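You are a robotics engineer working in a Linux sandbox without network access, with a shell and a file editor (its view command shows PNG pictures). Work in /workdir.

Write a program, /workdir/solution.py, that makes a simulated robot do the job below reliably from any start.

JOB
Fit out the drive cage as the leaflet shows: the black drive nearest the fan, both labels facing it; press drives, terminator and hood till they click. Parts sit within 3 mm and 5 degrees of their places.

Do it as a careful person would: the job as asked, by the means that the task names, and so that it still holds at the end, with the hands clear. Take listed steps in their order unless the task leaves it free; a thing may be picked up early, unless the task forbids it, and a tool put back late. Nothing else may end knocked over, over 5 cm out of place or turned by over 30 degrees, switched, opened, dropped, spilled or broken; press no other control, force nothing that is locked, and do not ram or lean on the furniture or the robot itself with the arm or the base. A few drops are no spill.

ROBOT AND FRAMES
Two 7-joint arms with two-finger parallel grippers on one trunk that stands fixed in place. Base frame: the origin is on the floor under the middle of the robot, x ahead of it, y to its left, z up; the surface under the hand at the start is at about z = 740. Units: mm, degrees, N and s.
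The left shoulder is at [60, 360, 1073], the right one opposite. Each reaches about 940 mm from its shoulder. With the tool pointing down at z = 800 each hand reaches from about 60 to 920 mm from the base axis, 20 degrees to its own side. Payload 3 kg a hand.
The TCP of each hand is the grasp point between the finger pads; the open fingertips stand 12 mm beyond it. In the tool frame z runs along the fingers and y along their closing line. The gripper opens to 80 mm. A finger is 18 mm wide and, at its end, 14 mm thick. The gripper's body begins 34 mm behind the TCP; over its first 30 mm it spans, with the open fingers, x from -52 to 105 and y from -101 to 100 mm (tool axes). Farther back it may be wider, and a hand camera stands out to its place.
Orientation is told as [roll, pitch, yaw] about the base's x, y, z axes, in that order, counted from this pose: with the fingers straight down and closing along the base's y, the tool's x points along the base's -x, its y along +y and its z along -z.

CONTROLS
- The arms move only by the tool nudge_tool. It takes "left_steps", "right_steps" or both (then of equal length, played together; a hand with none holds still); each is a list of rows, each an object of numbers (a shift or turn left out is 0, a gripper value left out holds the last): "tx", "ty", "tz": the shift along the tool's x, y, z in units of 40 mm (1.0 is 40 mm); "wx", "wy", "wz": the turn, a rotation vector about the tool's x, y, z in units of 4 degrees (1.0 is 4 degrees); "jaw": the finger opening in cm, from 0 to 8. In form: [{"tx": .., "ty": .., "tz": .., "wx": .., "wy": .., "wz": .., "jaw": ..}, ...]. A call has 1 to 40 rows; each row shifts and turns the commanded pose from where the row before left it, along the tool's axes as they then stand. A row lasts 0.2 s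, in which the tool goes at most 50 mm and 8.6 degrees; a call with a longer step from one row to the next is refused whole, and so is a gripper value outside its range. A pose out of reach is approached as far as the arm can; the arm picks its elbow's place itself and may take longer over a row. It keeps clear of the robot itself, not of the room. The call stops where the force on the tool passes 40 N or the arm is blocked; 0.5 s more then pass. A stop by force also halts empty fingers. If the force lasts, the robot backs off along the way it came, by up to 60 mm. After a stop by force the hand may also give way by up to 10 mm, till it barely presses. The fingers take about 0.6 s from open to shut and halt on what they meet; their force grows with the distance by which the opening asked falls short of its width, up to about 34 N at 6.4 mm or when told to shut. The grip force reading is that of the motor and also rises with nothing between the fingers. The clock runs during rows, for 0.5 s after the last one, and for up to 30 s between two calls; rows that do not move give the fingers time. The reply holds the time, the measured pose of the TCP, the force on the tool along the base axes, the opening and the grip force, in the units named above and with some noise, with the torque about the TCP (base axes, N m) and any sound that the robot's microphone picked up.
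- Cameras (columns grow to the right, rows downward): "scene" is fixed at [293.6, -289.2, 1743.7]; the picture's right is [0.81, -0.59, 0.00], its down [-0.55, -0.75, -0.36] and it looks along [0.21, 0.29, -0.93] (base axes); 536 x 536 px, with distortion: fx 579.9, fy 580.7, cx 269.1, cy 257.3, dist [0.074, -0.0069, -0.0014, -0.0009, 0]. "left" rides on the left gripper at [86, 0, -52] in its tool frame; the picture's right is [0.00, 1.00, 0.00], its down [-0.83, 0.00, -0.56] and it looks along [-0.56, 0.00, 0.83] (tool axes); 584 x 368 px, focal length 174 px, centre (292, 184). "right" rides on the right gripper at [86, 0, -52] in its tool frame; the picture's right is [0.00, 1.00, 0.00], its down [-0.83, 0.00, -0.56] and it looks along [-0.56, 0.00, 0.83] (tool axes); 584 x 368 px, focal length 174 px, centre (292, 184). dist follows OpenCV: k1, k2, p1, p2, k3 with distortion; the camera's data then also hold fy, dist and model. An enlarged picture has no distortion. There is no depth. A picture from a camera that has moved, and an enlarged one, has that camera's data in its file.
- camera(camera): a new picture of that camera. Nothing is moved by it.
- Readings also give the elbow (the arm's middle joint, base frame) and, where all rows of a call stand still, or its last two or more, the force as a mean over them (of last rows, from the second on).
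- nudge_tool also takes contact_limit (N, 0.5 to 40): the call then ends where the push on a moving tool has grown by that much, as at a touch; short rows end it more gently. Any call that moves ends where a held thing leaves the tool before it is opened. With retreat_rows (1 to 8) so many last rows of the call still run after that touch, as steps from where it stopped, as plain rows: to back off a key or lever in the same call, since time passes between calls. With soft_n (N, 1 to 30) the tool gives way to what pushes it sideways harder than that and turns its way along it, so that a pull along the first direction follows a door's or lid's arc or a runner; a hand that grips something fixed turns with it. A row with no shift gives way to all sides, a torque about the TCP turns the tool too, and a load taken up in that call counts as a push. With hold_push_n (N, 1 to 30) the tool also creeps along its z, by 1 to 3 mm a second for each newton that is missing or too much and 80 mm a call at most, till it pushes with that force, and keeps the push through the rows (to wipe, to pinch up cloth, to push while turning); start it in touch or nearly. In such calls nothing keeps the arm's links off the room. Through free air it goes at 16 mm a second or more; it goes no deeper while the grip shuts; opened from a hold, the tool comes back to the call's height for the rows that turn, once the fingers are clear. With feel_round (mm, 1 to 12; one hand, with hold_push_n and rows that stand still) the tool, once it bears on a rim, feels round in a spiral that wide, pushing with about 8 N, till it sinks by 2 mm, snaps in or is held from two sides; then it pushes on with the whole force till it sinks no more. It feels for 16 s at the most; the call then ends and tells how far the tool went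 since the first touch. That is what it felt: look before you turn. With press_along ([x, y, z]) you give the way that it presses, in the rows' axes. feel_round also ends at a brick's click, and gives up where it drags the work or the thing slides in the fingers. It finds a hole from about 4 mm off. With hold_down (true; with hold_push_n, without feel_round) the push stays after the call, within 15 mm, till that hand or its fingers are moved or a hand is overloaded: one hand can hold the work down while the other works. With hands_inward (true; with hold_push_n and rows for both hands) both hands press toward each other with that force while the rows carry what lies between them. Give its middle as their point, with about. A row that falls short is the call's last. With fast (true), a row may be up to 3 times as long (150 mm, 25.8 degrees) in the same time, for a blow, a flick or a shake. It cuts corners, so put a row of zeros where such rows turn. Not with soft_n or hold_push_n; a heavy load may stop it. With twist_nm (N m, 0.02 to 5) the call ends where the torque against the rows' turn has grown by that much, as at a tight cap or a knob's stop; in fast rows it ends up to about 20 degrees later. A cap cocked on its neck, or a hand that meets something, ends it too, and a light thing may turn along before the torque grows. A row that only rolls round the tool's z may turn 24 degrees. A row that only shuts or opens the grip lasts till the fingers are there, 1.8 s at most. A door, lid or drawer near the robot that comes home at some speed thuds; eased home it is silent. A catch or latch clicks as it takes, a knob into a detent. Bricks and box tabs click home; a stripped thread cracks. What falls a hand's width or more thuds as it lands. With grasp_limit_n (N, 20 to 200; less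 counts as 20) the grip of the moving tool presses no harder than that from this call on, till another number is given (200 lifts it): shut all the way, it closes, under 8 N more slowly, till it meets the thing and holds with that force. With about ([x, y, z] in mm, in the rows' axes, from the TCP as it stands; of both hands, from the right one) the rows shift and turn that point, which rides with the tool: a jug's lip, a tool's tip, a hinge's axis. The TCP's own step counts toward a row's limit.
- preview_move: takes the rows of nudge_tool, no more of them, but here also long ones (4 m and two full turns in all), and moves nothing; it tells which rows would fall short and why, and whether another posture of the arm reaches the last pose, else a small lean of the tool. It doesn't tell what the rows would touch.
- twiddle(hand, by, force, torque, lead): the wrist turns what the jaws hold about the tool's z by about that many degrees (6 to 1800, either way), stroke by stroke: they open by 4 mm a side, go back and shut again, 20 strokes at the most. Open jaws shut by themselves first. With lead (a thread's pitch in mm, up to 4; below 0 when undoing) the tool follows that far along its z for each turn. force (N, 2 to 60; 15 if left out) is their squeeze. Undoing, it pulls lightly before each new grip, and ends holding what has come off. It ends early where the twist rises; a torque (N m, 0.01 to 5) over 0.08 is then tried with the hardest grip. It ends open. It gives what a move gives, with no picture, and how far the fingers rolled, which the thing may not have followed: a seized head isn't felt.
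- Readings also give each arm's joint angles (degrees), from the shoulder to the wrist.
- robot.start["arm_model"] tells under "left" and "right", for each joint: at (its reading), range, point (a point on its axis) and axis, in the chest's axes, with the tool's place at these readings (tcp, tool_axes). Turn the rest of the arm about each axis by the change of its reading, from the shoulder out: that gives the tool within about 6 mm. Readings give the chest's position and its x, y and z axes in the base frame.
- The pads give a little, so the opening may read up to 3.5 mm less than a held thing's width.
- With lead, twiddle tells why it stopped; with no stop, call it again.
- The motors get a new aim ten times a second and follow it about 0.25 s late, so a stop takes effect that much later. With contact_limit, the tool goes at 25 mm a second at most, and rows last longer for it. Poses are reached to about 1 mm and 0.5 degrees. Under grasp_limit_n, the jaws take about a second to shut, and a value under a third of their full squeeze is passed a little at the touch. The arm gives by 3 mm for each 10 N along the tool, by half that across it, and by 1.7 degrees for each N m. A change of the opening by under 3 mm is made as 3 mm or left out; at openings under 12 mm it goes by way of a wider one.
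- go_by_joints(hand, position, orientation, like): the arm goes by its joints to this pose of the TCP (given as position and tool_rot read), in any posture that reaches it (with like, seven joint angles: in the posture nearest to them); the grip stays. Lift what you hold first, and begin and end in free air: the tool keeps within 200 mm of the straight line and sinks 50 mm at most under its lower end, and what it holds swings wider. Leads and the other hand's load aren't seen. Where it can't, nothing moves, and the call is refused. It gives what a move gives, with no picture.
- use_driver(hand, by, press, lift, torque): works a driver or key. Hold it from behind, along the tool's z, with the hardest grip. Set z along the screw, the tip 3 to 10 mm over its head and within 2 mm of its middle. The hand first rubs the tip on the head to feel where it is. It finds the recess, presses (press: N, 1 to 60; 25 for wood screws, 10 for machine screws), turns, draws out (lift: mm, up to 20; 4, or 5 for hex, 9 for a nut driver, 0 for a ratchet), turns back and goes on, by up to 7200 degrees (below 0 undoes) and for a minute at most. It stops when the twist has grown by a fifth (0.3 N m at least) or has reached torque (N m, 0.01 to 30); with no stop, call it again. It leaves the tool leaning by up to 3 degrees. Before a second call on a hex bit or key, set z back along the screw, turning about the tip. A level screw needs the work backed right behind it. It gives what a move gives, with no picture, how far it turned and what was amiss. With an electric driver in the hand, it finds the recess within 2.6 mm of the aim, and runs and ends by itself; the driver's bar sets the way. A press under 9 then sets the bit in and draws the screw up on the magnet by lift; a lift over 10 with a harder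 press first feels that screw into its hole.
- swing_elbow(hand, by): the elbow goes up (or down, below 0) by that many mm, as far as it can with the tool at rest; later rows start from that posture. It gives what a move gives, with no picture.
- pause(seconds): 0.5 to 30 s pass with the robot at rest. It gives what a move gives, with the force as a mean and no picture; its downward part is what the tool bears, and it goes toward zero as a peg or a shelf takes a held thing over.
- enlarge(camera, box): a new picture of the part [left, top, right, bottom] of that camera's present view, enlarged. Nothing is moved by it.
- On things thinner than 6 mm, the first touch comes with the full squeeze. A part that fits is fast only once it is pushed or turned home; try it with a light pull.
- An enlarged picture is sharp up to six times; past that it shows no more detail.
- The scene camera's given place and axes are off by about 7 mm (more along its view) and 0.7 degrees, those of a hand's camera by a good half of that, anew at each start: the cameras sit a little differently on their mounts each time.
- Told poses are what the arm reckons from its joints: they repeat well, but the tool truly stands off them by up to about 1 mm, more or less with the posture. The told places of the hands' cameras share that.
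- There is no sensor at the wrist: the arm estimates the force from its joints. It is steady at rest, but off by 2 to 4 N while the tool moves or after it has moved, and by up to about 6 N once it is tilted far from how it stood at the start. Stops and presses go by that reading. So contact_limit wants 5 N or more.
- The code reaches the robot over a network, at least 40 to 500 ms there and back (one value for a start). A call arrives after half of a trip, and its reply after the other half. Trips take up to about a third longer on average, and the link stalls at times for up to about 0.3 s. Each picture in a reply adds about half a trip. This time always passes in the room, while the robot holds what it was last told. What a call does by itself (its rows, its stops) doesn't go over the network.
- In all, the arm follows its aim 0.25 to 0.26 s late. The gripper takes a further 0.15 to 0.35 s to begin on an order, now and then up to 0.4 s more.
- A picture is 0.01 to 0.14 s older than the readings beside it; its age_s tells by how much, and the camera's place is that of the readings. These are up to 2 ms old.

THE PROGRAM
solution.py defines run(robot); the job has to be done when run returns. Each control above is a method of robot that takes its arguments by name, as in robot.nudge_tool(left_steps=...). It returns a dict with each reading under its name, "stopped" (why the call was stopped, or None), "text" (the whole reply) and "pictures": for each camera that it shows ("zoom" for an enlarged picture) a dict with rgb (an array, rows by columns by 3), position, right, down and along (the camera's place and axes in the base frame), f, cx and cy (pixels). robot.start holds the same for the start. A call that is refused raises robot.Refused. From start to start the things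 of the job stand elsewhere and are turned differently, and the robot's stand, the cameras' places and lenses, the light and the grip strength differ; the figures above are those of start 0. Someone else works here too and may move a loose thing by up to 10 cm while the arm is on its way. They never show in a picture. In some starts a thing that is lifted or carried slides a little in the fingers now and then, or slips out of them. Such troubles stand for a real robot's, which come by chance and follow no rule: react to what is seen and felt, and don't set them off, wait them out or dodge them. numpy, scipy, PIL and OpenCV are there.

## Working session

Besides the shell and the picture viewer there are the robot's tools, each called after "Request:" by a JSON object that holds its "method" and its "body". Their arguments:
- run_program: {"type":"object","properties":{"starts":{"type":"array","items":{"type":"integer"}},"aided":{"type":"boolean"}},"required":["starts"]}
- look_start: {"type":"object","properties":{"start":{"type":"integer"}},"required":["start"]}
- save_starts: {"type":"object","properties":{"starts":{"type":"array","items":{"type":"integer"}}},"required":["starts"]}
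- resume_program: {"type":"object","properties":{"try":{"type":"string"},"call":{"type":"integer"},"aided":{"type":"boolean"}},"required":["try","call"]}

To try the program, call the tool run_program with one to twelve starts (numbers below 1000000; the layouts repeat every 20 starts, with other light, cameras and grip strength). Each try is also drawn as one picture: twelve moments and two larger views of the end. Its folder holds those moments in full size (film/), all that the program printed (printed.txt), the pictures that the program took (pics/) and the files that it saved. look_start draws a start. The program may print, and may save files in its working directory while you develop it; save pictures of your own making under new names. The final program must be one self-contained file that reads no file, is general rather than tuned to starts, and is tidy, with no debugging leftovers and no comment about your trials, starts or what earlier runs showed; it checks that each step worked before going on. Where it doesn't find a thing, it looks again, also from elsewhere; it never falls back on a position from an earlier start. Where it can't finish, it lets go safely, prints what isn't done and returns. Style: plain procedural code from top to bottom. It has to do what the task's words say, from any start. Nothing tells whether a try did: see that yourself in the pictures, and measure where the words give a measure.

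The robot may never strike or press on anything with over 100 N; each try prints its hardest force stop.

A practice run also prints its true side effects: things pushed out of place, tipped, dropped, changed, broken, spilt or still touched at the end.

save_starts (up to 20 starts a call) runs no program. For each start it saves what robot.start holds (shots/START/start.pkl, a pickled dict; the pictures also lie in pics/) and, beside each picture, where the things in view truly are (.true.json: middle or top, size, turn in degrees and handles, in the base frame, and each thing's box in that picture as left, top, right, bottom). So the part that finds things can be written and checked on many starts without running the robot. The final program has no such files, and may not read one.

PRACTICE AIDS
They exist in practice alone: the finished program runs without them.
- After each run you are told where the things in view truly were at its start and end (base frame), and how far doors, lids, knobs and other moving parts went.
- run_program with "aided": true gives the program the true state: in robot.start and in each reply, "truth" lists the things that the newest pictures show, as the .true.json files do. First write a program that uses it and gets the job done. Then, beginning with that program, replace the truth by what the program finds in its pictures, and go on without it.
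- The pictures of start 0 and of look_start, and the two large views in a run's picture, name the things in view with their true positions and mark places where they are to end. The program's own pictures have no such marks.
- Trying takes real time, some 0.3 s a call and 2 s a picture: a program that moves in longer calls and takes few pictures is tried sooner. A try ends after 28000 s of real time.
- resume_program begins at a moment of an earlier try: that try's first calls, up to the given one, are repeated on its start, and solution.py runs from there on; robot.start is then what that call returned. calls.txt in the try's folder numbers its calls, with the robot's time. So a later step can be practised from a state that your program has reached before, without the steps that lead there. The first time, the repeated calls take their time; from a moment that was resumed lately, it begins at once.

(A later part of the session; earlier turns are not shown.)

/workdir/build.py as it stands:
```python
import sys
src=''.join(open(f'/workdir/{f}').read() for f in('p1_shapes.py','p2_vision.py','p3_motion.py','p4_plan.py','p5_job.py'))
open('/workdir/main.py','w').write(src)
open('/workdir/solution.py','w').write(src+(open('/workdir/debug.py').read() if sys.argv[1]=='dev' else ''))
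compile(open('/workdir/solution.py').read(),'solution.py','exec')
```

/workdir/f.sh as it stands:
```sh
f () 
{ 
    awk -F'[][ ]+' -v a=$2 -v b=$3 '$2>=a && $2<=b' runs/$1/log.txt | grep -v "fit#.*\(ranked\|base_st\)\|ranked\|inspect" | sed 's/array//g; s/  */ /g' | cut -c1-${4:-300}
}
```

Request:
{"method": "run_program", "body": {"starts": [239,240,241,242,243,244,245,246,247,248,249,250], "aided": true}}

```text
start 239: the program ran to its end; ended at 2035 s after 884 calls; force stops 0; side effects: cage filter on the floor; picture: runs/049_start239/film.png
truly, at the start (base frame, mm): drive cage middle [698.0, -92.0, 812.0], turned 104.0 degrees; guide rail middle [693.0, 267.0, 823.0], turned 77.0 degrees; guide rail middle [682.0, 217.0, 823.0], turned 77.0 degrees; guide rail middle [670.0, 166.0, 823.0], turned -103.0 degrees; guide rail middle [659.0, 115.0, 823.0], turned -103.0 degrees; fan cassette middle [602.0, 262.0, 801.0], turned -103.0 degrees; dust filter middle [579.0, 160.0, 801.0], turned -103.0 degrees; silver disk drive middle [741.0, -323.0, 828.0], turned -94.0 degrees; black disk drive middle [681.0, -318.0, 828.0], turned -94.0 degrees; terminator middle [610.0, -415.0, 771.0], turned -94.0 degrees; cage hood middle [552.0, -322.0, 777.0], turned -173.0 degrees; rail holder middle [639.0, 200.0, 762.0], turned -103.0 degrees; drive holder middle [655.0, -346.0, 765.0], turned -94.0 degrees
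truly, at the end (base frame, mm): drive cage middle [698.0, -92.0, 812.0], turned 104.0 degrees; guide rail middle [685.0, -68.0, 833.0], turned 104.0 degrees; guide rail middle [636.0, -80.0, 833.0], turned 104.0 degrees; guide rail middle [661.0, -180.0, 833.0], turned -76.0 degrees; guide rail middle [710.0, -168.0, 833.0], turned -76.0 degrees; fan cassette middle [738.0, -108.0, 836.0], turned 104.0 degrees; dust filter middle [582.0, 309.0, 40.0], turned 72.0 degrees; silver disk drive middle [649.0, -130.0, 830.0], turned 104.0 degrees; black disk drive middle [697.0, -118.0, 830.0], turned 104.0 degrees; terminator middle [610.0, -415.0, 771.0], turned -94.0 degrees; cage hood middle [552.0, -322.0, 777.0], turned -173.0 degrees
Not done: filter, terminator, hood.
real s 2040 pics 229 clicks 2

start 240: the program ran to its end; ended at 744 s after 381 calls; force stops 0; side effects: none; picture: runs/049_start240/film.png
truly, at the start (base frame, mm): drive cage middle [627.0, -92.0, 812.0], turned 69.0 degrees; guide rail middle [594.0, 268.0, 823.0], turned 91.0 degrees; guide rail middle [595.0, 216.0, 823.0], turned 91.0 degrees; guide rail middle [596.0, 164.0, 823.0], turned -89.0 degrees; guide rail middle [597.0, 112.0, 823.0], turned -89.0 degrees; fan cassette middle [507.0, 240.0, 801.0], turned -89.0 degrees; dust filter middle [509.0, 136.0, 801.0], turned -89.0 degrees; silver disk drive middle [658.0, -334.0, 828.0], turned -93.0 degrees; black disk drive middle [598.0, -331.0, 828.0], turned -93.0 degrees; terminator middle [528.0, -429.0, 771.0], turned -93.0 degrees; cage hood middle [508.0, -326.0, 777.0], turned -93.0 degrees; drive holder middle [572.0, -359.0, 765.0], turned -93.0 degrees; rail holder middle [558.0, 189.0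, 762.0], turned -89.0 degrees
truly, at the end (base frame, mm): drive cage middle [627.0, -92.0, 812.0], turned 69.0 degrees; guide rail middle [547.0, -143.0, 833.0], turned -111.0 degrees; guide rail middle [630.0, -64.0, 833.0], turned 69.0 degrees; guide rail middle [583.0, -46.0, 833.0], turned 69.0 degrees; guide rail middle [594.0, -161.0, 833.0], turned -111.0 degrees; fan cassette middle [652.0, -128.0, 836.0], turned 69.0 degrees; dust filter middle [669.0, -135.0, 836.0], turned 69.0 degrees; silver disk drive middle [565.0, -95.0, 830.0], turned 69.0 degrees; black disk drive middle [612.0, -112.0, 830.0], turned 69.0 degrees; terminator middle [708.0, -34.0, 775.0], turned 69.0 degrees; cage hood middle [588.0, -103.0, 904.0], turned -111.0 degrees; drive holder middle [572.0, -359.0, 765.0], turned -93.0 degrees
The cage is fitted out.
real s 864 pics 83 clicks 4

start 241: the program ran to its end; ended at 766 s after 359 calls; force stops 0; side effects: none; picture: runs/049_start241/film.png
truly, at the start (base frame, mm): drive cage middle [674.0, -81.0, 812.0], turned -91.0 degrees; guide rail middle [714.0, 266.0, 823.0], turned 83.0 degrees; guide rail middle [708.0, 215.0, 823.0], turned 83.0 degrees; guide rail middle [701.0, 163.0, 823.0], turned -97.0 degrees; guide rail middle [695.0, 112.0, 823.0], turned -97.0 degrees; fan cassette middle [623.0, 251.0, 801.0], turned -97.0 degrees; dust filter middle [611.0, 148.0, 801.0], turned -97.0 degrees; silver disk drive middle [742.0, -290.0, 828.0], turned -79.0 degrees; black disk drive middle [683.0, -302.0, 828.0], turned -79.0 degrees; terminator middle [640.0, -415.0, 771.0], turned -79.0 degrees; cage hood middle [557.0, -288.0, 775.0], turned -79.0 degrees; drive holder middle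 [665.0, -336.0, 765.0], turned -79.0 degrees; rail holder middle [667.0, 194.0, 762.0], turned -97.0 degrees
truly, at the end (base frame, mm): drive cage middle [674.0, -81.0, 812.0], turned -91.0 degrees; guide rail middle [733.0, -6.0, 833.0], turned 89.0 degrees; guide rail middle [682.0, -5.0, 833.0], turned 89.0 degrees; guide rail middle [681.0, -108.0, 833.0], turned -91.0 degrees; guide rail middle [731.0, -109.0, 833.0], turned -91.0 degrees; fan cassette middle [639.0, -56.0, 836.0], turned -91.0 degrees; dust filter middle [620.0, -55.0, 836.0], turned -91.0 degrees; silver disk drive middle [732.0, -57.0, 830.0], turned -91.0 degrees; black disk drive middle [682.0, -56.0, 830.0], turned -91.0 degrees; terminator middle [617.0, -163.0, 775.0], turned -91.0 degrees; cage hood middle [707.0, -57.0, 904.0], turned -91.0 degrees
The cage is fitted out.
real s 922 pics 81 clicks 4

start 242: the program ran to its end; ended at 852 s after 444 calls; force stops 0; side effects: none; picture: runs/049_start242/film.png
truly, at the start (base frame, mm): drive cage middle [693.0, -99.0, 812.0], turned -84.0 degrees; guide rail middle [708.0, 218.0, 823.0], turned 90.0 degrees; guide rail middle [708.0, 166.0, 823.0], turned 90.0 degrees; guide rail middle [708.0, 114.0, 823.0], turned -90.0 degrees; guide rail middle [708.0, 62.0, 823.0], turned -90.0 degrees; fan cassette middle [620.0, 192.0, 801.0], turned -90.0 degrees; dust filter middle [620.0, 88.0, 801.0], turned -90.0 degrees; silver disk drive middle [740.0, -354.0, 828.0], turned -97.0 degrees; black disk drive middle [681.0, -346.0, 828.0], turned -97.0 degrees; terminator middle [605.0, -440.0, 771.0], turned -97.0 degrees; cage hood middle [536.0, -333.0, 777.0], turned 72.0 degrees; rail holder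 middle [670.0, 140.0, 762.0], turned -90.0 degrees; drive holder middle [653.0, -373.0, 765.0], turned -97.0 degrees
truly, at the end (base frame, mm): drive cage middle [693.0, -99.0, 812.0], turned -84.0 degrees; guide rail middle [742.0, -17.0, 833.0], turned 97.0 degrees; guide rail middle [693.0, -22.0, 833.0], turned 96.0 degrees; guide rail middle [703.0, -124.0, 833.0], turned -84.0 degrees; guide rail middle [753.0, -119.0, 833.0], turned -84.0 degrees; fan cassette middle [656.0, -77.0, 836.0], turned -84.0 degrees; dust filter middle [636.0, -79.0, 836.0], turned -84.0 degrees; silver disk drive middle [748.0, -68.0, 830.0], turned -84.0 degrees; black disk drive middle [698.0, -73.0, 830.0], turned -84.0 degrees; terminator middle [647.0, -187.0, 775.0], turned -85.0 degrees; cage hood middle [723.0, -70.0, 904.0], turned 96.0 degrees
The cage is fitted out.
real s 981 pics 102 clicks 4

start 243: the program ran to its end; ended at 818 s after 373 calls; force stops 0; side effects: none; picture: runs/049_start243/film.png
truly, at the start (base frame, mm): drive cage middle [727.0, 30.0, 812.0], turned 74.0 degrees; guide rail middle [708.0, 368.0, 823.0], turned 90.0 degrees; guide rail middle [708.0, 316.0, 823.0], turned 90.0 degrees; guide rail middle [708.0, 264.0, 823.0], turned -90.0 degrees; guide rail middle [708.0, 212.0, 823.0], turned -90.0 degrees; fan cassette middle [620.0, 342.0, 801.0], turned -90.0 degrees; dust filter middle [620.0, 238.0, 801.0], turned -90.0 degrees; silver disk drive middle [774.0, -200.0, 828.0], turned -85.0 degrees; black disk drive middle [714.0, -206.0, 828.0], turned -85.0 degrees; terminator middle [660.0, -313.0, 771.0], turned -85.0 degrees; cage hood middle [625.0, -214.0, 777.0], turned -85.0 degrees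; rail holder middle [670.0, 290.0, 762.0], turned -90.0 degrees; drive holder middle [693.0, -238.0, 765.0], turned -85.0 degrees
truly, at the end (base frame, mm): drive cage middle [727.0, 30.0, 812.0], turned 74.0 degrees; guide rail middle [728.0, 57.0, 833.0], turned 74.0 degrees; guide rail middle [679.0, 70.0, 833.0], turned 74.0 degrees; guide rail middle [651.0, -28.0, 833.0], turned -106.0 degrees; guide rail middle [699.0, -42.0, 833.0], turned -106.0 degrees; fan cassette middle [754.0, -5.0, 836.0], turned 74.0 degrees; dust filter middle [773.0, -10.0, 836.0], turned 74.0 degrees; silver disk drive middle [665.0, 21.0, 830.0], turned 74.0 degrees; black disk drive middle [713.0, 7.0, 830.0], turned 74.0 degrees; terminator middle [802.0, 94.0, 774.0], turned 74.0 degrees; cage hood middle [689.0, 14.0, 904.0], turned -106.0 degrees
The cage is fitted out.
real s 907 pics 81 clicks 4

start 244: the program ran to its end; ended at 664 s after 363 calls; force stops 0; side effects: none; picture: runs/049_start244/film.png
truly, at the start (base frame, mm): drive cage middle [574.0, -129.0, 812.0], turned -163.0 degrees; guide rail middle [592.0, 218.0, 823.0], turned 89.0 degrees; guide rail middle [591.0, 166.0, 823.0], turned 89.0 degrees; guide rail middle [590.0, 114.0, 823.0], turned -91.0 degrees; guide rail middle [589.0, 62.0, 823.0], turned -91.0 degrees; fan cassette middle [504.0, 194.0, 801.0], turned -91.0 degrees; dust filter middle [502.0, 90.0, 801.0], turned -91.0 degrees; silver disk drive middle [645.0, -357.0, 828.0], turned -95.0 degrees; black disk drive middle [585.0, -352.0, 828.0], turned -95.0 degrees; terminator middle [513.0, -449.0, 771.0], turned -95.0 degrees; cage hood middle [461.0, -342.0, 777.0], turned 13.0 degrees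; drive holder middle [559.0, -380.0, 765.0], turned -95.0 degrees; rail holder middle [553.0, 140.0, 762.0], turned -91.0 degrees; drive cage leaflet middle [900.0, -74.0, 873.0], turned -109.0 degrees
truly, at the end (base frame, mm): drive cage middle [574.0, -129.0, 812.0], turned -163.0 degrees; guide rail middle [550.0, -144.0, 833.0], turned -163.0 degrees; guide rail middle [565.0, -192.0, 833.0], turned -163.0 degrees; guide rail middle [648.0, -113.0, 833.0], turned 17.0 degrees; guide rail middle [664.0, -161.0, 833.0], turned 17.0 degrees; fan cassette middle [587.0, -88.0, 836.0], turned -163.0 degrees; dust filter middle [581.0, -70.0, 836.0], turned -163.0 degrees; silver disk drive middle [614.0, -176.0, 830.0], turned -163.0 degrees; black disk drive middle [600.0, -128.0, 830.0], turned -162.0 degrees; terminator middle [478.0, -101.0, 775.0], turned -163.0 degrees; cage hood middle [607.0, -152.0, 904.0], turned 17.0 degrees; drive holder middle [559.0, -380.0, 765.0], turned -95.0 degrees
The cage is fitted out.
real s 816 pics 81 clicks 4

start 245: the program ran to its end; ended at 682 s after 364 calls; force stops 0; side effects: none; picture: runs/049_start245/film.png
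truly, at the start (base frame, mm): drive cage middle [759.0, -144.0, 812.0], turned -12.0 degrees; guide rail middle [753.0, 218.0, 823.0], turned 88.0 degrees; guide rail middle [751.0, 166.0, 823.0], turned 88.0 degrees; guide rail middle [749.0, 114.0, 823.0], turned -92.0 degrees; guide rail middle [747.0, 62.0, 823.0], turned -92.0 degrees; fan cassette middle [664.0, 196.0, 801.0], turned -92.0 degrees; dust filter middle [660.0, 92.0, 801.0], turned -92.0 degrees; silver disk drive middle [806.0, -376.0, 828.0], turned -86.0 degrees; black disk drive middle [747.0, -380.0, 828.0], turned -86.0 degrees; terminator middle [690.0, -487.0, 771.0], turned -86.0 degrees; cage hood middle [629.0, -379.0, 777.0], turned 105.0 degrees; drive holder middle [725.0, -412.0, 765.0], turned -86.0 degrees
truly, at the end (base frame, mm): drive cage middle [760.0, -144.0, 812.0], turned -12.0 degrees; guide rail middle [697.0, -72.0, 833.0], turned 168.0 degrees; guide rail middle [686.0, -121.0, 833.0], turned 168.0 degrees; guide rail middle [798.0, -94.0, 833.0], turned -12.0 degrees; guide rail middle [787.0, -143.0, 833.0], turned -12.0 degrees; fan cassette middle [727.0, -174.0, 836.0], turned -12.0 degrees; dust filter middle [723.0, -193.0, 836.0], turned -12.0 degrees; silver disk drive middle [747.0, -83.0, 830.0], turned -12.0 degrees; black disk drive middle [737.0, -132.0, 830.0], turned -12.0 degrees; terminator middle [829.0, -215.0, 774.0], turned -13.0 degrees; cage hood middle [742.0, -108.0, 904.0], turned -12.0 degrees
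The cage is fitted out.
real s 814 pics 80 clicks 4

start 246: the program ran to its end; ended at 660 s after 349 calls; force stops 0; side effects: none; picture: runs/049_start246/film.png
truly, at the start (base frame, mm): drive cage middle [605.0, -65.0, 812.0], turned -7.0 degrees; guide rail middle [594.0, 316.0, 823.0], turned 80.0 degrees; guide rail middle [585.0, 265.0, 823.0], turned 80.0 degrees; guide rail middle [575.0, 214.0, 823.0], turned -100.0 degrees; guide rail middle [566.0, 162.0, 823.0], turned -100.0 degrees; fan cassette middle [503.0, 306.0, 801.0], turned -100.0 degrees; dust filter middle [484.0, 204.0, 801.0], turned -100.0 degrees; silver disk drive middle [636.0, -258.0, 828.0], turned -90.0 degrees; black disk drive middle [576.0, -258.0, 828.0], turned -90.0 degrees; terminator middle [511.0, -360.0, 771.0], turned -90.0 degrees; cage hood middle [486.0, -257.0, 777.0], turned -90.0 degrees; rail holder middle [543.0, 246.0, 762.0], turned -100.0 degrees; drive holder middle [551.0, -288.0, 765.0], turned -90.0 degrees; drive cage leaflet middle [897.0, -48.0, 873.0], turned -89.0 degrees
truly, at the end (base frame, mm): drive cage middle [605.0, -65.0, 812.0], turned -7.0 degrees; guide rail middle [631.0, -62.0, 833.0], turned -8.0 degrees; guide rail middle [638.0, -11.0, 833.0], turned -7.0 degrees; guide rail middle [530.0, -48.0, 833.0], turned 173.0 degrees; guide rail middle [536.0, 1.0, 833.0], turned 173.0 degrees; fan cassette middle [576.0, -97.0, 836.0], turned -7.0 degrees; dust filter middle [573.0, -116.0, 836.0], turned -7.0 degrees; silver disk drive middle [587.0, -5.0, 830.0], turned -7.0 degrees; black disk drive middle [581.0, -55.0, 830.0], turned -7.0 degrees; terminator middle [680.0, -130.0, 774.0], turned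 -8.0 degrees; cage hood middle [584.0, -30.0, 904.0], turned -7.0 degrees; drive holder middle [551.0, -288.0, 765.0], turned -90.0 degrees
The cage is fitted out.
real s 796 pics 77 clicks 4

start 247: the program ran to its end; ended at 642 s after 374 calls; force stops 0; side effects: none; picture: runs/049_start247/film.png
truly, at the start (base frame, mm): drive cage middle [580.0, -42.0, 812.0], turned -99.0 degrees; guide rail middle [608.0, 318.0, 823.0], turned 90.0 degrees; guide rail middle [608.0, 266.0, 823.0], turned 90.0 degrees; guide rail middle [608.0, 214.0, 823.0], turned -90.0 degrees; guide rail middle [608.0, 162.0, 823.0], turned -90.0 degrees; fan cassette middle [481.0, 262.0, 801.0], turned 102.0 degrees; dust filter middle [520.0, 188.0, 801.0], turned -90.0 degrees; silver disk drive middle [663.0, -272.0, 828.0], turned -85.0 degrees; black disk drive middle [604.0, -277.0, 828.0], turned -85.0 degrees; terminator middle [549.0, -384.0, 771.0], turned -85.0 degrees; cage hood middle [458.0, -262.0, 775.0], turned 175.0 degrees; rail holder middle [570.0, 240.0, 762.0], turned -90.0 degrees; drive holder middle [582.0, -309.0, 765.0], turned -85.0 degrees
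truly, at the end (base frame, mm): drive cage middle [580.0, -42.0, 812.0], turned -99.0 degrees; guide rail middle [598.0, 32.0, 833.0], turned 81.0 degrees; guide rail middle [648.0, 25.0, 833.0], turned 81.0 degrees; guide rail middle [583.0, -69.0, 833.0], turned -99.0 degrees; guide rail middle [632.0, -77.0, 833.0], turned -99.0 degrees; fan cassette middle [549.0, -12.0, 836.0], turned -99.0 degrees; dust filter middle [529.0, -9.0, 836.0], turned -99.0 degrees; silver disk drive middle [640.0, -26.0, 830.0], turned -99.0 degrees; black disk drive middle [591.0, -19.0, 830.0], turned -99.0 degrees; terminator middle [513.0, -116.0, 775.0], turned -99.0 degrees; cage hood middle [615.0, -22.0, 904.0], turned 81.0 degrees; drive holder middle [582.0, -309.0, 765.0], turned -85.0 degrees
The cage is fitted out.
real s 772 pics 84 clicks 4

start 248: the program ran to its end; ended at 719 s after 357 calls; force stops 0; side effects: none; picture: runs/049_start248/film.png
truly, at the start (base frame, mm): drive cage middle [652.0, -71.0, 812.0], turned -78.0 degrees; guide rail middle [651.0, 269.0, 823.0], turned 81.0 degrees; guide rail middle [643.0, 217.0, 823.0], turned 81.0 degrees; guide rail middle [635.0, 166.0, 823.0], turned -99.0 degrees; guide rail middle [627.0, 114.0, 823.0], turned -99.0 degrees; fan cassette middle [560.0, 257.0, 801.0], turned -99.0 degrees; dust filter middle [544.0, 154.0, 801.0], turned -99.0 degrees; silver disk drive middle [685.0, -308.0, 828.0], turned -90.0 degrees; black disk drive middle [625.0, -308.0, 828.0], turned -90.0 degrees; terminator middle [562.0, -411.0, 771.0], turned -90.0 degrees; cage hood middle [515.0, -303.0, 777.0], turned 111.0 degrees; rail holder middle [601.0, 198.0, 762.0], turned -99.0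 degrees; drive holder middle [602.0, -338.0, 765.0], turned -90.0 degrees
truly, at the end (base frame, mm): drive cage middle [652.0, -71.0, 812.0], turned -78.0 degrees; guide rail middle [644.0, 5.0, 833.0], turned 102.0 degrees; guide rail middle [692.0, 15.0, 833.0], turned 102.0 degrees; guide rail middle [665.0, -96.0, 833.0], turned -78.0 degrees; guide rail middle [713.0, -86.0, 833.0], turned -78.0 degrees; fan cassette middle [612.0, -54.0, 836.0], turned -78.0 degrees; dust filter middle [593.0, -58.0, 836.0], turned -78.0 degrees; silver disk drive middle [703.0, -35.0, 830.0], turned -78.0 degrees; black disk drive middle [654.0, -46.0, 830.0], turned -78.0 degrees; terminator middle [615.0, -164.0, 775.0], turned -78.0 degrees; cage hood middle [678.0, -40.0, 904.0], turned 102.0 degrees; drive holder middle [602.0, -338.0, 765.0], turned -89.0 degrees
The cage is fitted out.
real s 873 pics 80 clicks 4

start 249: the program ran to its end; ended at 1144 s after 546 calls; force stops 0; side effects: none; picture: runs/049_start249/film.png
truly, at the start (base frame, mm): drive cage middle [619.0, 10.0, 812.0], turned 158.0 degrees; guide rail middle [586.0, 368.0, 823.0], turned 95.0 degrees; guide rail middle [591.0, 316.0, 823.0], turned 95.0 degrees; guide rail middle [596.0, 264.0, 823.0], turned -85.0 degrees; guide rail middle [601.0, 213.0, 823.0], turned -85.0 degrees; fan cassette middle [501.0, 334.0, 801.0], turned -85.0 degrees; dust filter middle [511.0, 230.0, 801.0], turned -85.0 degrees; silver disk drive middle [650.0, -221.0, 828.0], turned -86.0 degrees; black disk drive middle [590.0, -225.0, 828.0], turned -86.0 degrees; terminator middle [534.0, -332.0, 771.0], turned -86.0 degrees; cage hood middle [500.0, -245.0, 777.0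], turned 95.0 degrees; rail holder middle [556.0, 287.0, 762.0], turned -85.0 degrees; drive holder middle [568.0, -257.0, 765.0], turned -86.0 degrees
truly, at the end (base frame, mm): drive cage middle [619.0, 10.0, 812.0], turned 158.0 degrees; guide rail middle [687.0, -24.0, 833.0], turned -22.0 degrees; fan cassette middle [655.0, 34.0, 836.0], turned 158.0 degrees; dust filter middle [662.0, 52.0, 836.0], turned 158.0 degrees; terminator middle [562.0, 92.0, 774.0], turned 158.0 degrees; cage hood middle [630.0, -29.0, 904.0], turned -21.0 degrees; drive holder middle [569.0, -257.0, 765.0], turned -85.0 degrees
The cage is fitted out.
real s 1352 pics 124 clicks 4

start 250: the program ran to its end; ended at 704 s after 350 calls; force stops 0; side effects: none; picture: runs/049_start250/film.png
truly, at the start (base frame, mm): drive cage middle [621.0, 80.0, 812.0], turned -101.0 degrees; guide rail middle [630.0, 420.0, 823.0], turned 97.0 degrees; guide rail middle [636.0, 369.0, 823.0], turned 97.0 degrees; guide rail middle [642.0, 317.0, 823.0], turned -83.0 degrees; guide rail middle [648.0, 265.0, 823.0], turned -83.0 degrees; fan cassette middle [545.0, 384.0, 801.0], turned -83.0 degrees; dust filter middle [557.0, 281.0, 801.0], turned -83.0 degrees; silver disk drive middle [718.0, -146.0, 828.0], turned -85.0 degrees; black disk drive middle [658.0, -151.0, 828.0], turned -85.0 degrees; terminator middle [603.0, -258.0, 771.0], turned -85.0 degrees; cage hood middle [528.0, -116.0, 775.0], turned -176.0 degrees; drive holder middle [636.0, -183.0, 765.0], turned -85.0 degrees; rail holder middle [601.0, 338.0, 762.0], turned -83.0 degrees
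truly, at the end (base frame, mm): drive cage middle [621.0, 80.0, 812.0], turned -101.0 degrees; guide rail middle [642.0, 154.0, 833.0], turned 79.0 degrees; guide rail middle [691.0, 144.0, 833.0], turned 79.0 degrees; guide rail middle [623.0, 53.0, 833.0], turned -101.0 degrees; guide rail middle [672.0, 44.0, 833.0], turned -101.0 degrees; fan cassette middle [591.0, 111.0, 836.0], turned -101.0 degrees; dust filter middle [572.0, 115.0, 836.0], turned -101.0 degrees; silver disk drive middle [682.0, 94.0, 830.0], turned -101.0 degrees; black disk drive middle [632.0, 103.0, 830.0], turned -101.0 degrees; terminator middle [551.0, 8.0, 775.0], turned -101.0 degrees; cage hood middle [657.0, 98.0, 904.0], turned 79.0 degrees; drive holder middle [636.0, -183.0, 765.0], turned -85.0 degrees
The cage is fitted out.
real s 815 pics 80 clicks 4
```

```bash
cd /workdir && grep -n "PRINT\|install ====" runs/049_start239/log.txt | cut -c1-150; for s in 242 249; do echo; grep "PRINT" runs/049_start$s/log.txt | cut -c1-150; done
```

```text
47:[ 60   104] install =========== rail 1
72:[ 86   148] install =========== rail 2
97:[110   190] install =========== rail 3
123:[136   242] install =========== rail 4
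149:[164   289] install =========== silver drive
186:[199   352] install =========== black drive
222:[234   418] install =========== fan
272:[290   531] install =========== filter
285:[306   563] PRINT Trouble: the filter slipped out of the fingers.
286:[306   563] install =========== filter
303:[359   695] PRINT Trouble: the filter was not found.
304:[359   695] install =========== filter
323:[424   847] PRINT Trouble: the filter was not found.
324:[424   847] install =========== filter
340:[481   993] PRINT Trouble: the filter was not found.
341:[481   993] install =========== filter
363:[557  1183] PRINT Trouble: the filter was not found.
364:[557  1183] install =========== filter
383:[622  1346] PRINT Trouble: the filter was not found.
384:[622  1346] install =========== filter
403:[688  1514] PRINT Trouble: the filter was not found.
404:[688  1514] install =========== filter
429:[767  1731] PRINT Trouble: the filter was not found.
430:[767  1731] install =========== filter
446:[824  1878] PRINT Trouble: the filter was not found.
447:[824  1878] install =========== filter
463:[882  2024] PRINT Trouble: the filter was not found.
464:[884  2034] PRINT Not done: filter, terminator, hood.
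466:[884  2034] PRINT real s 2040 pics 229 clicks 2

[101   175] PRINT Trouble: the rail 2 slipped out of the fingers.
[278   523] PRINT Trouble: the fan slipped out of the fingers.
[299   568] PRINT Trouble: the fan slipped out of the fingers.
[444   852] PRINT The cage is fitted out.
[444   852] PRINT real s 981 pics 102 clicks 4

[ 61    97] PRINT Trouble: the rail 1 slipped out of the fingers.
[ 86   186] PRINT Trouble: the rail 1 is not where it was.
[197   422] PRINT Trouble: the rail 1 slipped out of the fingers.
[258   588] PRINT Trouble: the fingers missed the rail 1.
[501  1059] PRINT Trouble: the hood is not where it was.
[546  1144] PRINT The cage is fitted out.
[546  1144] PRINT real s 1352 pics 124 clicks 4
```

View /workdir/runs/049_start239/film.png

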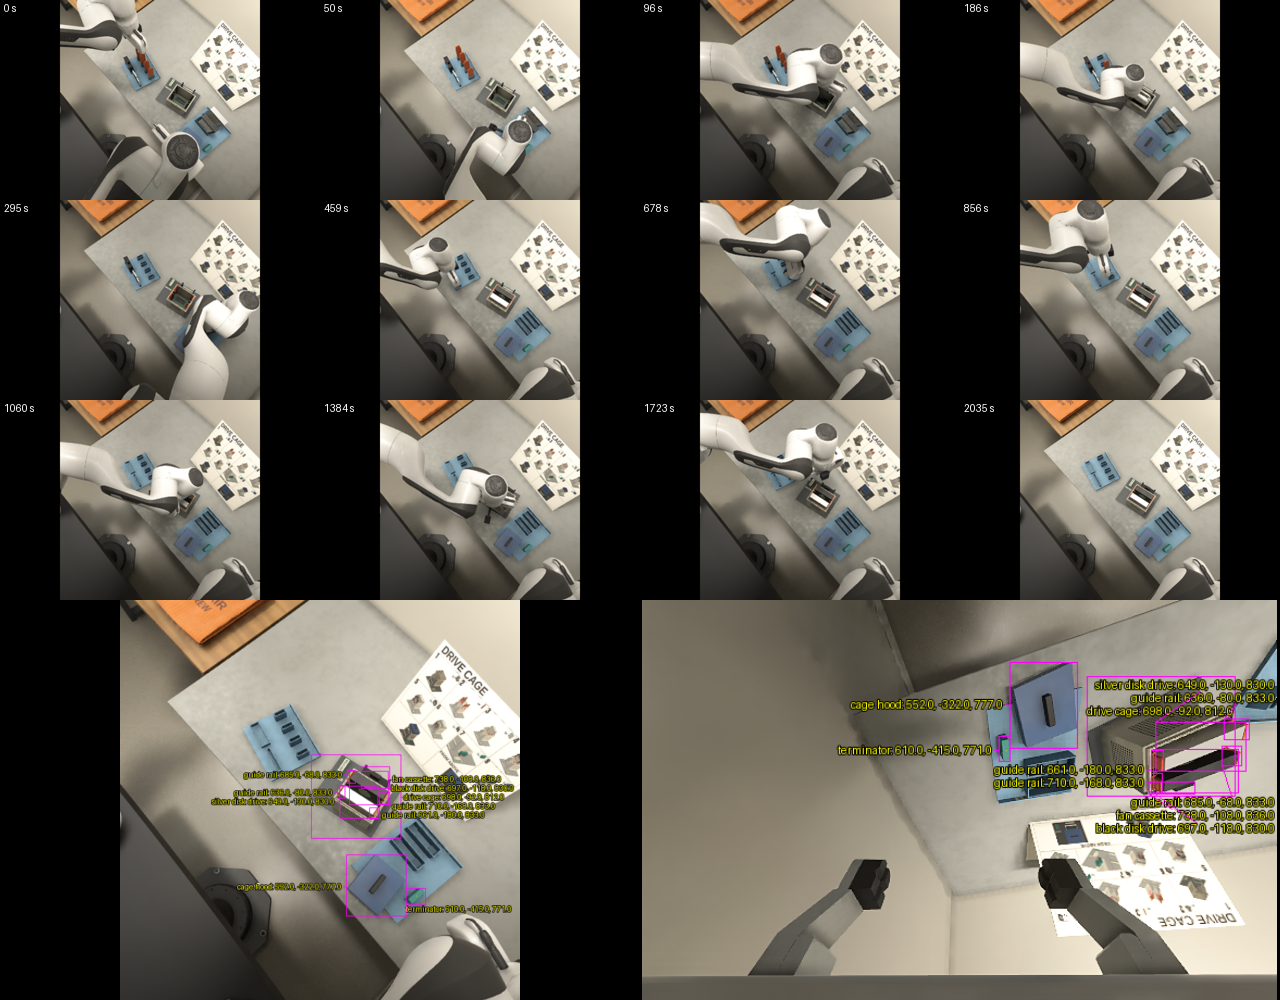

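```bash
cd /workdir && . ./f.sh; f 049_start239 232 308 330 | grep -v "fit#"; sed -n 300,308p runs/049_start239/calls.txt | cut -c1-200
```

```text
[232 416] jaws -> (37.9, 37.7)
[234 418] seated -> True
[234 418] install =========== fan
[234 418] next_leg -> ('', 'left', 'cost', 0.0, 'w', 29, 'skew', ([0., 0., 0.]), 'lean', [0, 0], 'to', 'rail holder', ([ 55. , -75. , 9.6, 0. , 0. , 0. ]), 'tool on part', ([ 0., 0., 95., 0., -0., 90.]))
[245 439] way_up -> [0. 0. 1.]
[247 442] jaws -> (0, 29.6)
[248 446] pick -> ('left', 'w', 29.6, 'F', [-0.7, 1.9, -3.4], ([-0. , -0.71, 94.98, 0. , -0.16, 90. ]), 'sag', 0, [23, 16, -13, 127, 6, 37, -7])
[250 449] measure -> err [-0.21 -0.99 -0.25] tilt 0/0 at [553. 161. 981.] zrow [-0. 0. 1.]
[253 459] measure -> err [ 0.13 -1.14 0.56] tilt 0/0 at [554. 162. 845.] zrow [-0. 0. 1.]
[254 460] align -> (([-0.17, 0.26, 43.73, 0.01, 0.09, -0.1 ]), 'sag', 0, [28, 14, -6, 131, 2, 35, 7])
[255 465] nudge left 22 7 F [0.3, 1.2, 0.5] w 29.6 z 844.5 TOUCH 
[255 465] sink -> 0.4
[255 465] insert -> [ 0.25 0.26 0.43 0.01 -0.01 -0.1 ]
[257 467] jaws -> (41.6, 41.8)
[258 469] next_leg -> ('', 'right', 'cost', 0.0, 'w', 29, 'skew', ([0., 0., 0.]), 'lean', [0, 0], 'to', 'cage', ([ 0. , -67.45, 44.7 , 0. , 0. , 0. ]), 'tool on part', ([ 0., 0., 95., 0., -0., -90.]))
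[270 494] way_up -> [0. 0. 1.]
[272 496] jaws -> (0, 29.6)
[273 500] pick -> ('right', 'w', 29.6, 'F', [0.6, 0.5, -1.3], ([ -0. , -0.38, 94.11, 0. , 0.08, -90. ]), 'sag', 2, [39, 42, 10, 85, -8, 54, -116])
[275 507] measure -> err [-0.12 0.38 -0.15] tilt 1/0 at [ 737. -106. 980.] zrow [ 0. -0.01 1. ]
[281 515] measure -> err [ 0.46 0.42 -0.68] tilt 0/0 at [ 737. -108. 942.] zrow [-0. 0. 1.]
[284 518] align -> (([ 0.59, -0.33, 106.71, 0.14, 0.09, 0.23]), 'sag', 4, [33, 38, -18, 78, 11, 67, 0])
[285 524] nudge right 35 7 F [0.6, 2.2, -0.5] w 29.6 z 895.7 TOUCH 
[286 526] nudge right 12 8 F [3.8, 2.1, 3.5] w 29.6 z 879.4 TOUCH 
[286 526] sink -> -0.2
[286 526] insert -> [-0.19 -1.36 -0.2 -0.06 -0.01 0.03]
[288 529] jaws -> (41.6, 41.8)
[290 531] seated -> True
[290 531] install =========== filter
[290 531] next_leg -> ('', 'right', 'cost', 0.2, 'w', 30, 'skew', ([0., 0., 0.]), 'lean', [0, 0], 'to', 'cage', ([ 0. , -86.8, 44.7, 0. , 0. , 0. ]), 'tool on part', ([ 0., 0., 95., 0., -0., -90.]))
[302 552] way_up -> [0. 0. 1.]
[304 554] jaws -> (0, 29.2)
[305 559] pick -> ('right', 'w', 29.2, 'F', [0.1, -0.2, 0.5], ([ -0. , -0.71, 94.81, 0. , 0.05, -90. ]), 'sag', 2, [38, 45, 10, 79, -8, 57, -118])
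[306 563] nudge right 29 F [-1.7, 1.5, 1.6] w 0.0 z 1023.7 !!stopped in row 16 (right hand): the held thing left the tool; the commanded pose is now the measured one {'heard': 'thud'}
[306 563] TROUBLE in insert the filter slipped out of the fingers
[306 563] TROUBLE in install the filter slipped out of the fingers
[306 563] PRINT Trouble: the filter slipped out of the fingers.
[306 563] install =========== filter
[306 563] seek filter
[307 567] nudge right 19 F [-0.9, 1.7, 1.4] w 0.0 z 1150.7 {'heard': 'thud, thud'}
300 548.2 s nudge_tool
301 549.0 s nudge_tool
302 552.0 s nudge_tool
303 553.3 s nudge_tool
304 554.3 s nudge_tool
305 559.0 s nudge_tool
306 562.8 s nudge_tool
307 567.4 s nudge_tool
308 568.9 s go_by_joints
```

```bash
cd /workdir && python3 build.py final && mkdir -p bak_c12a && cp p[1-5]*.py solution.py bak_c12a/ && wc -l solution.py && awk 'length>120' solution.py | wc -l && grep -n "open(\|import os\|pickle\|truth" solution.py; python3 -m pyflakes solution.py 2>&1 | head
```

```text
1653 solution.py
0
python3.13: No module named pyflakes
```

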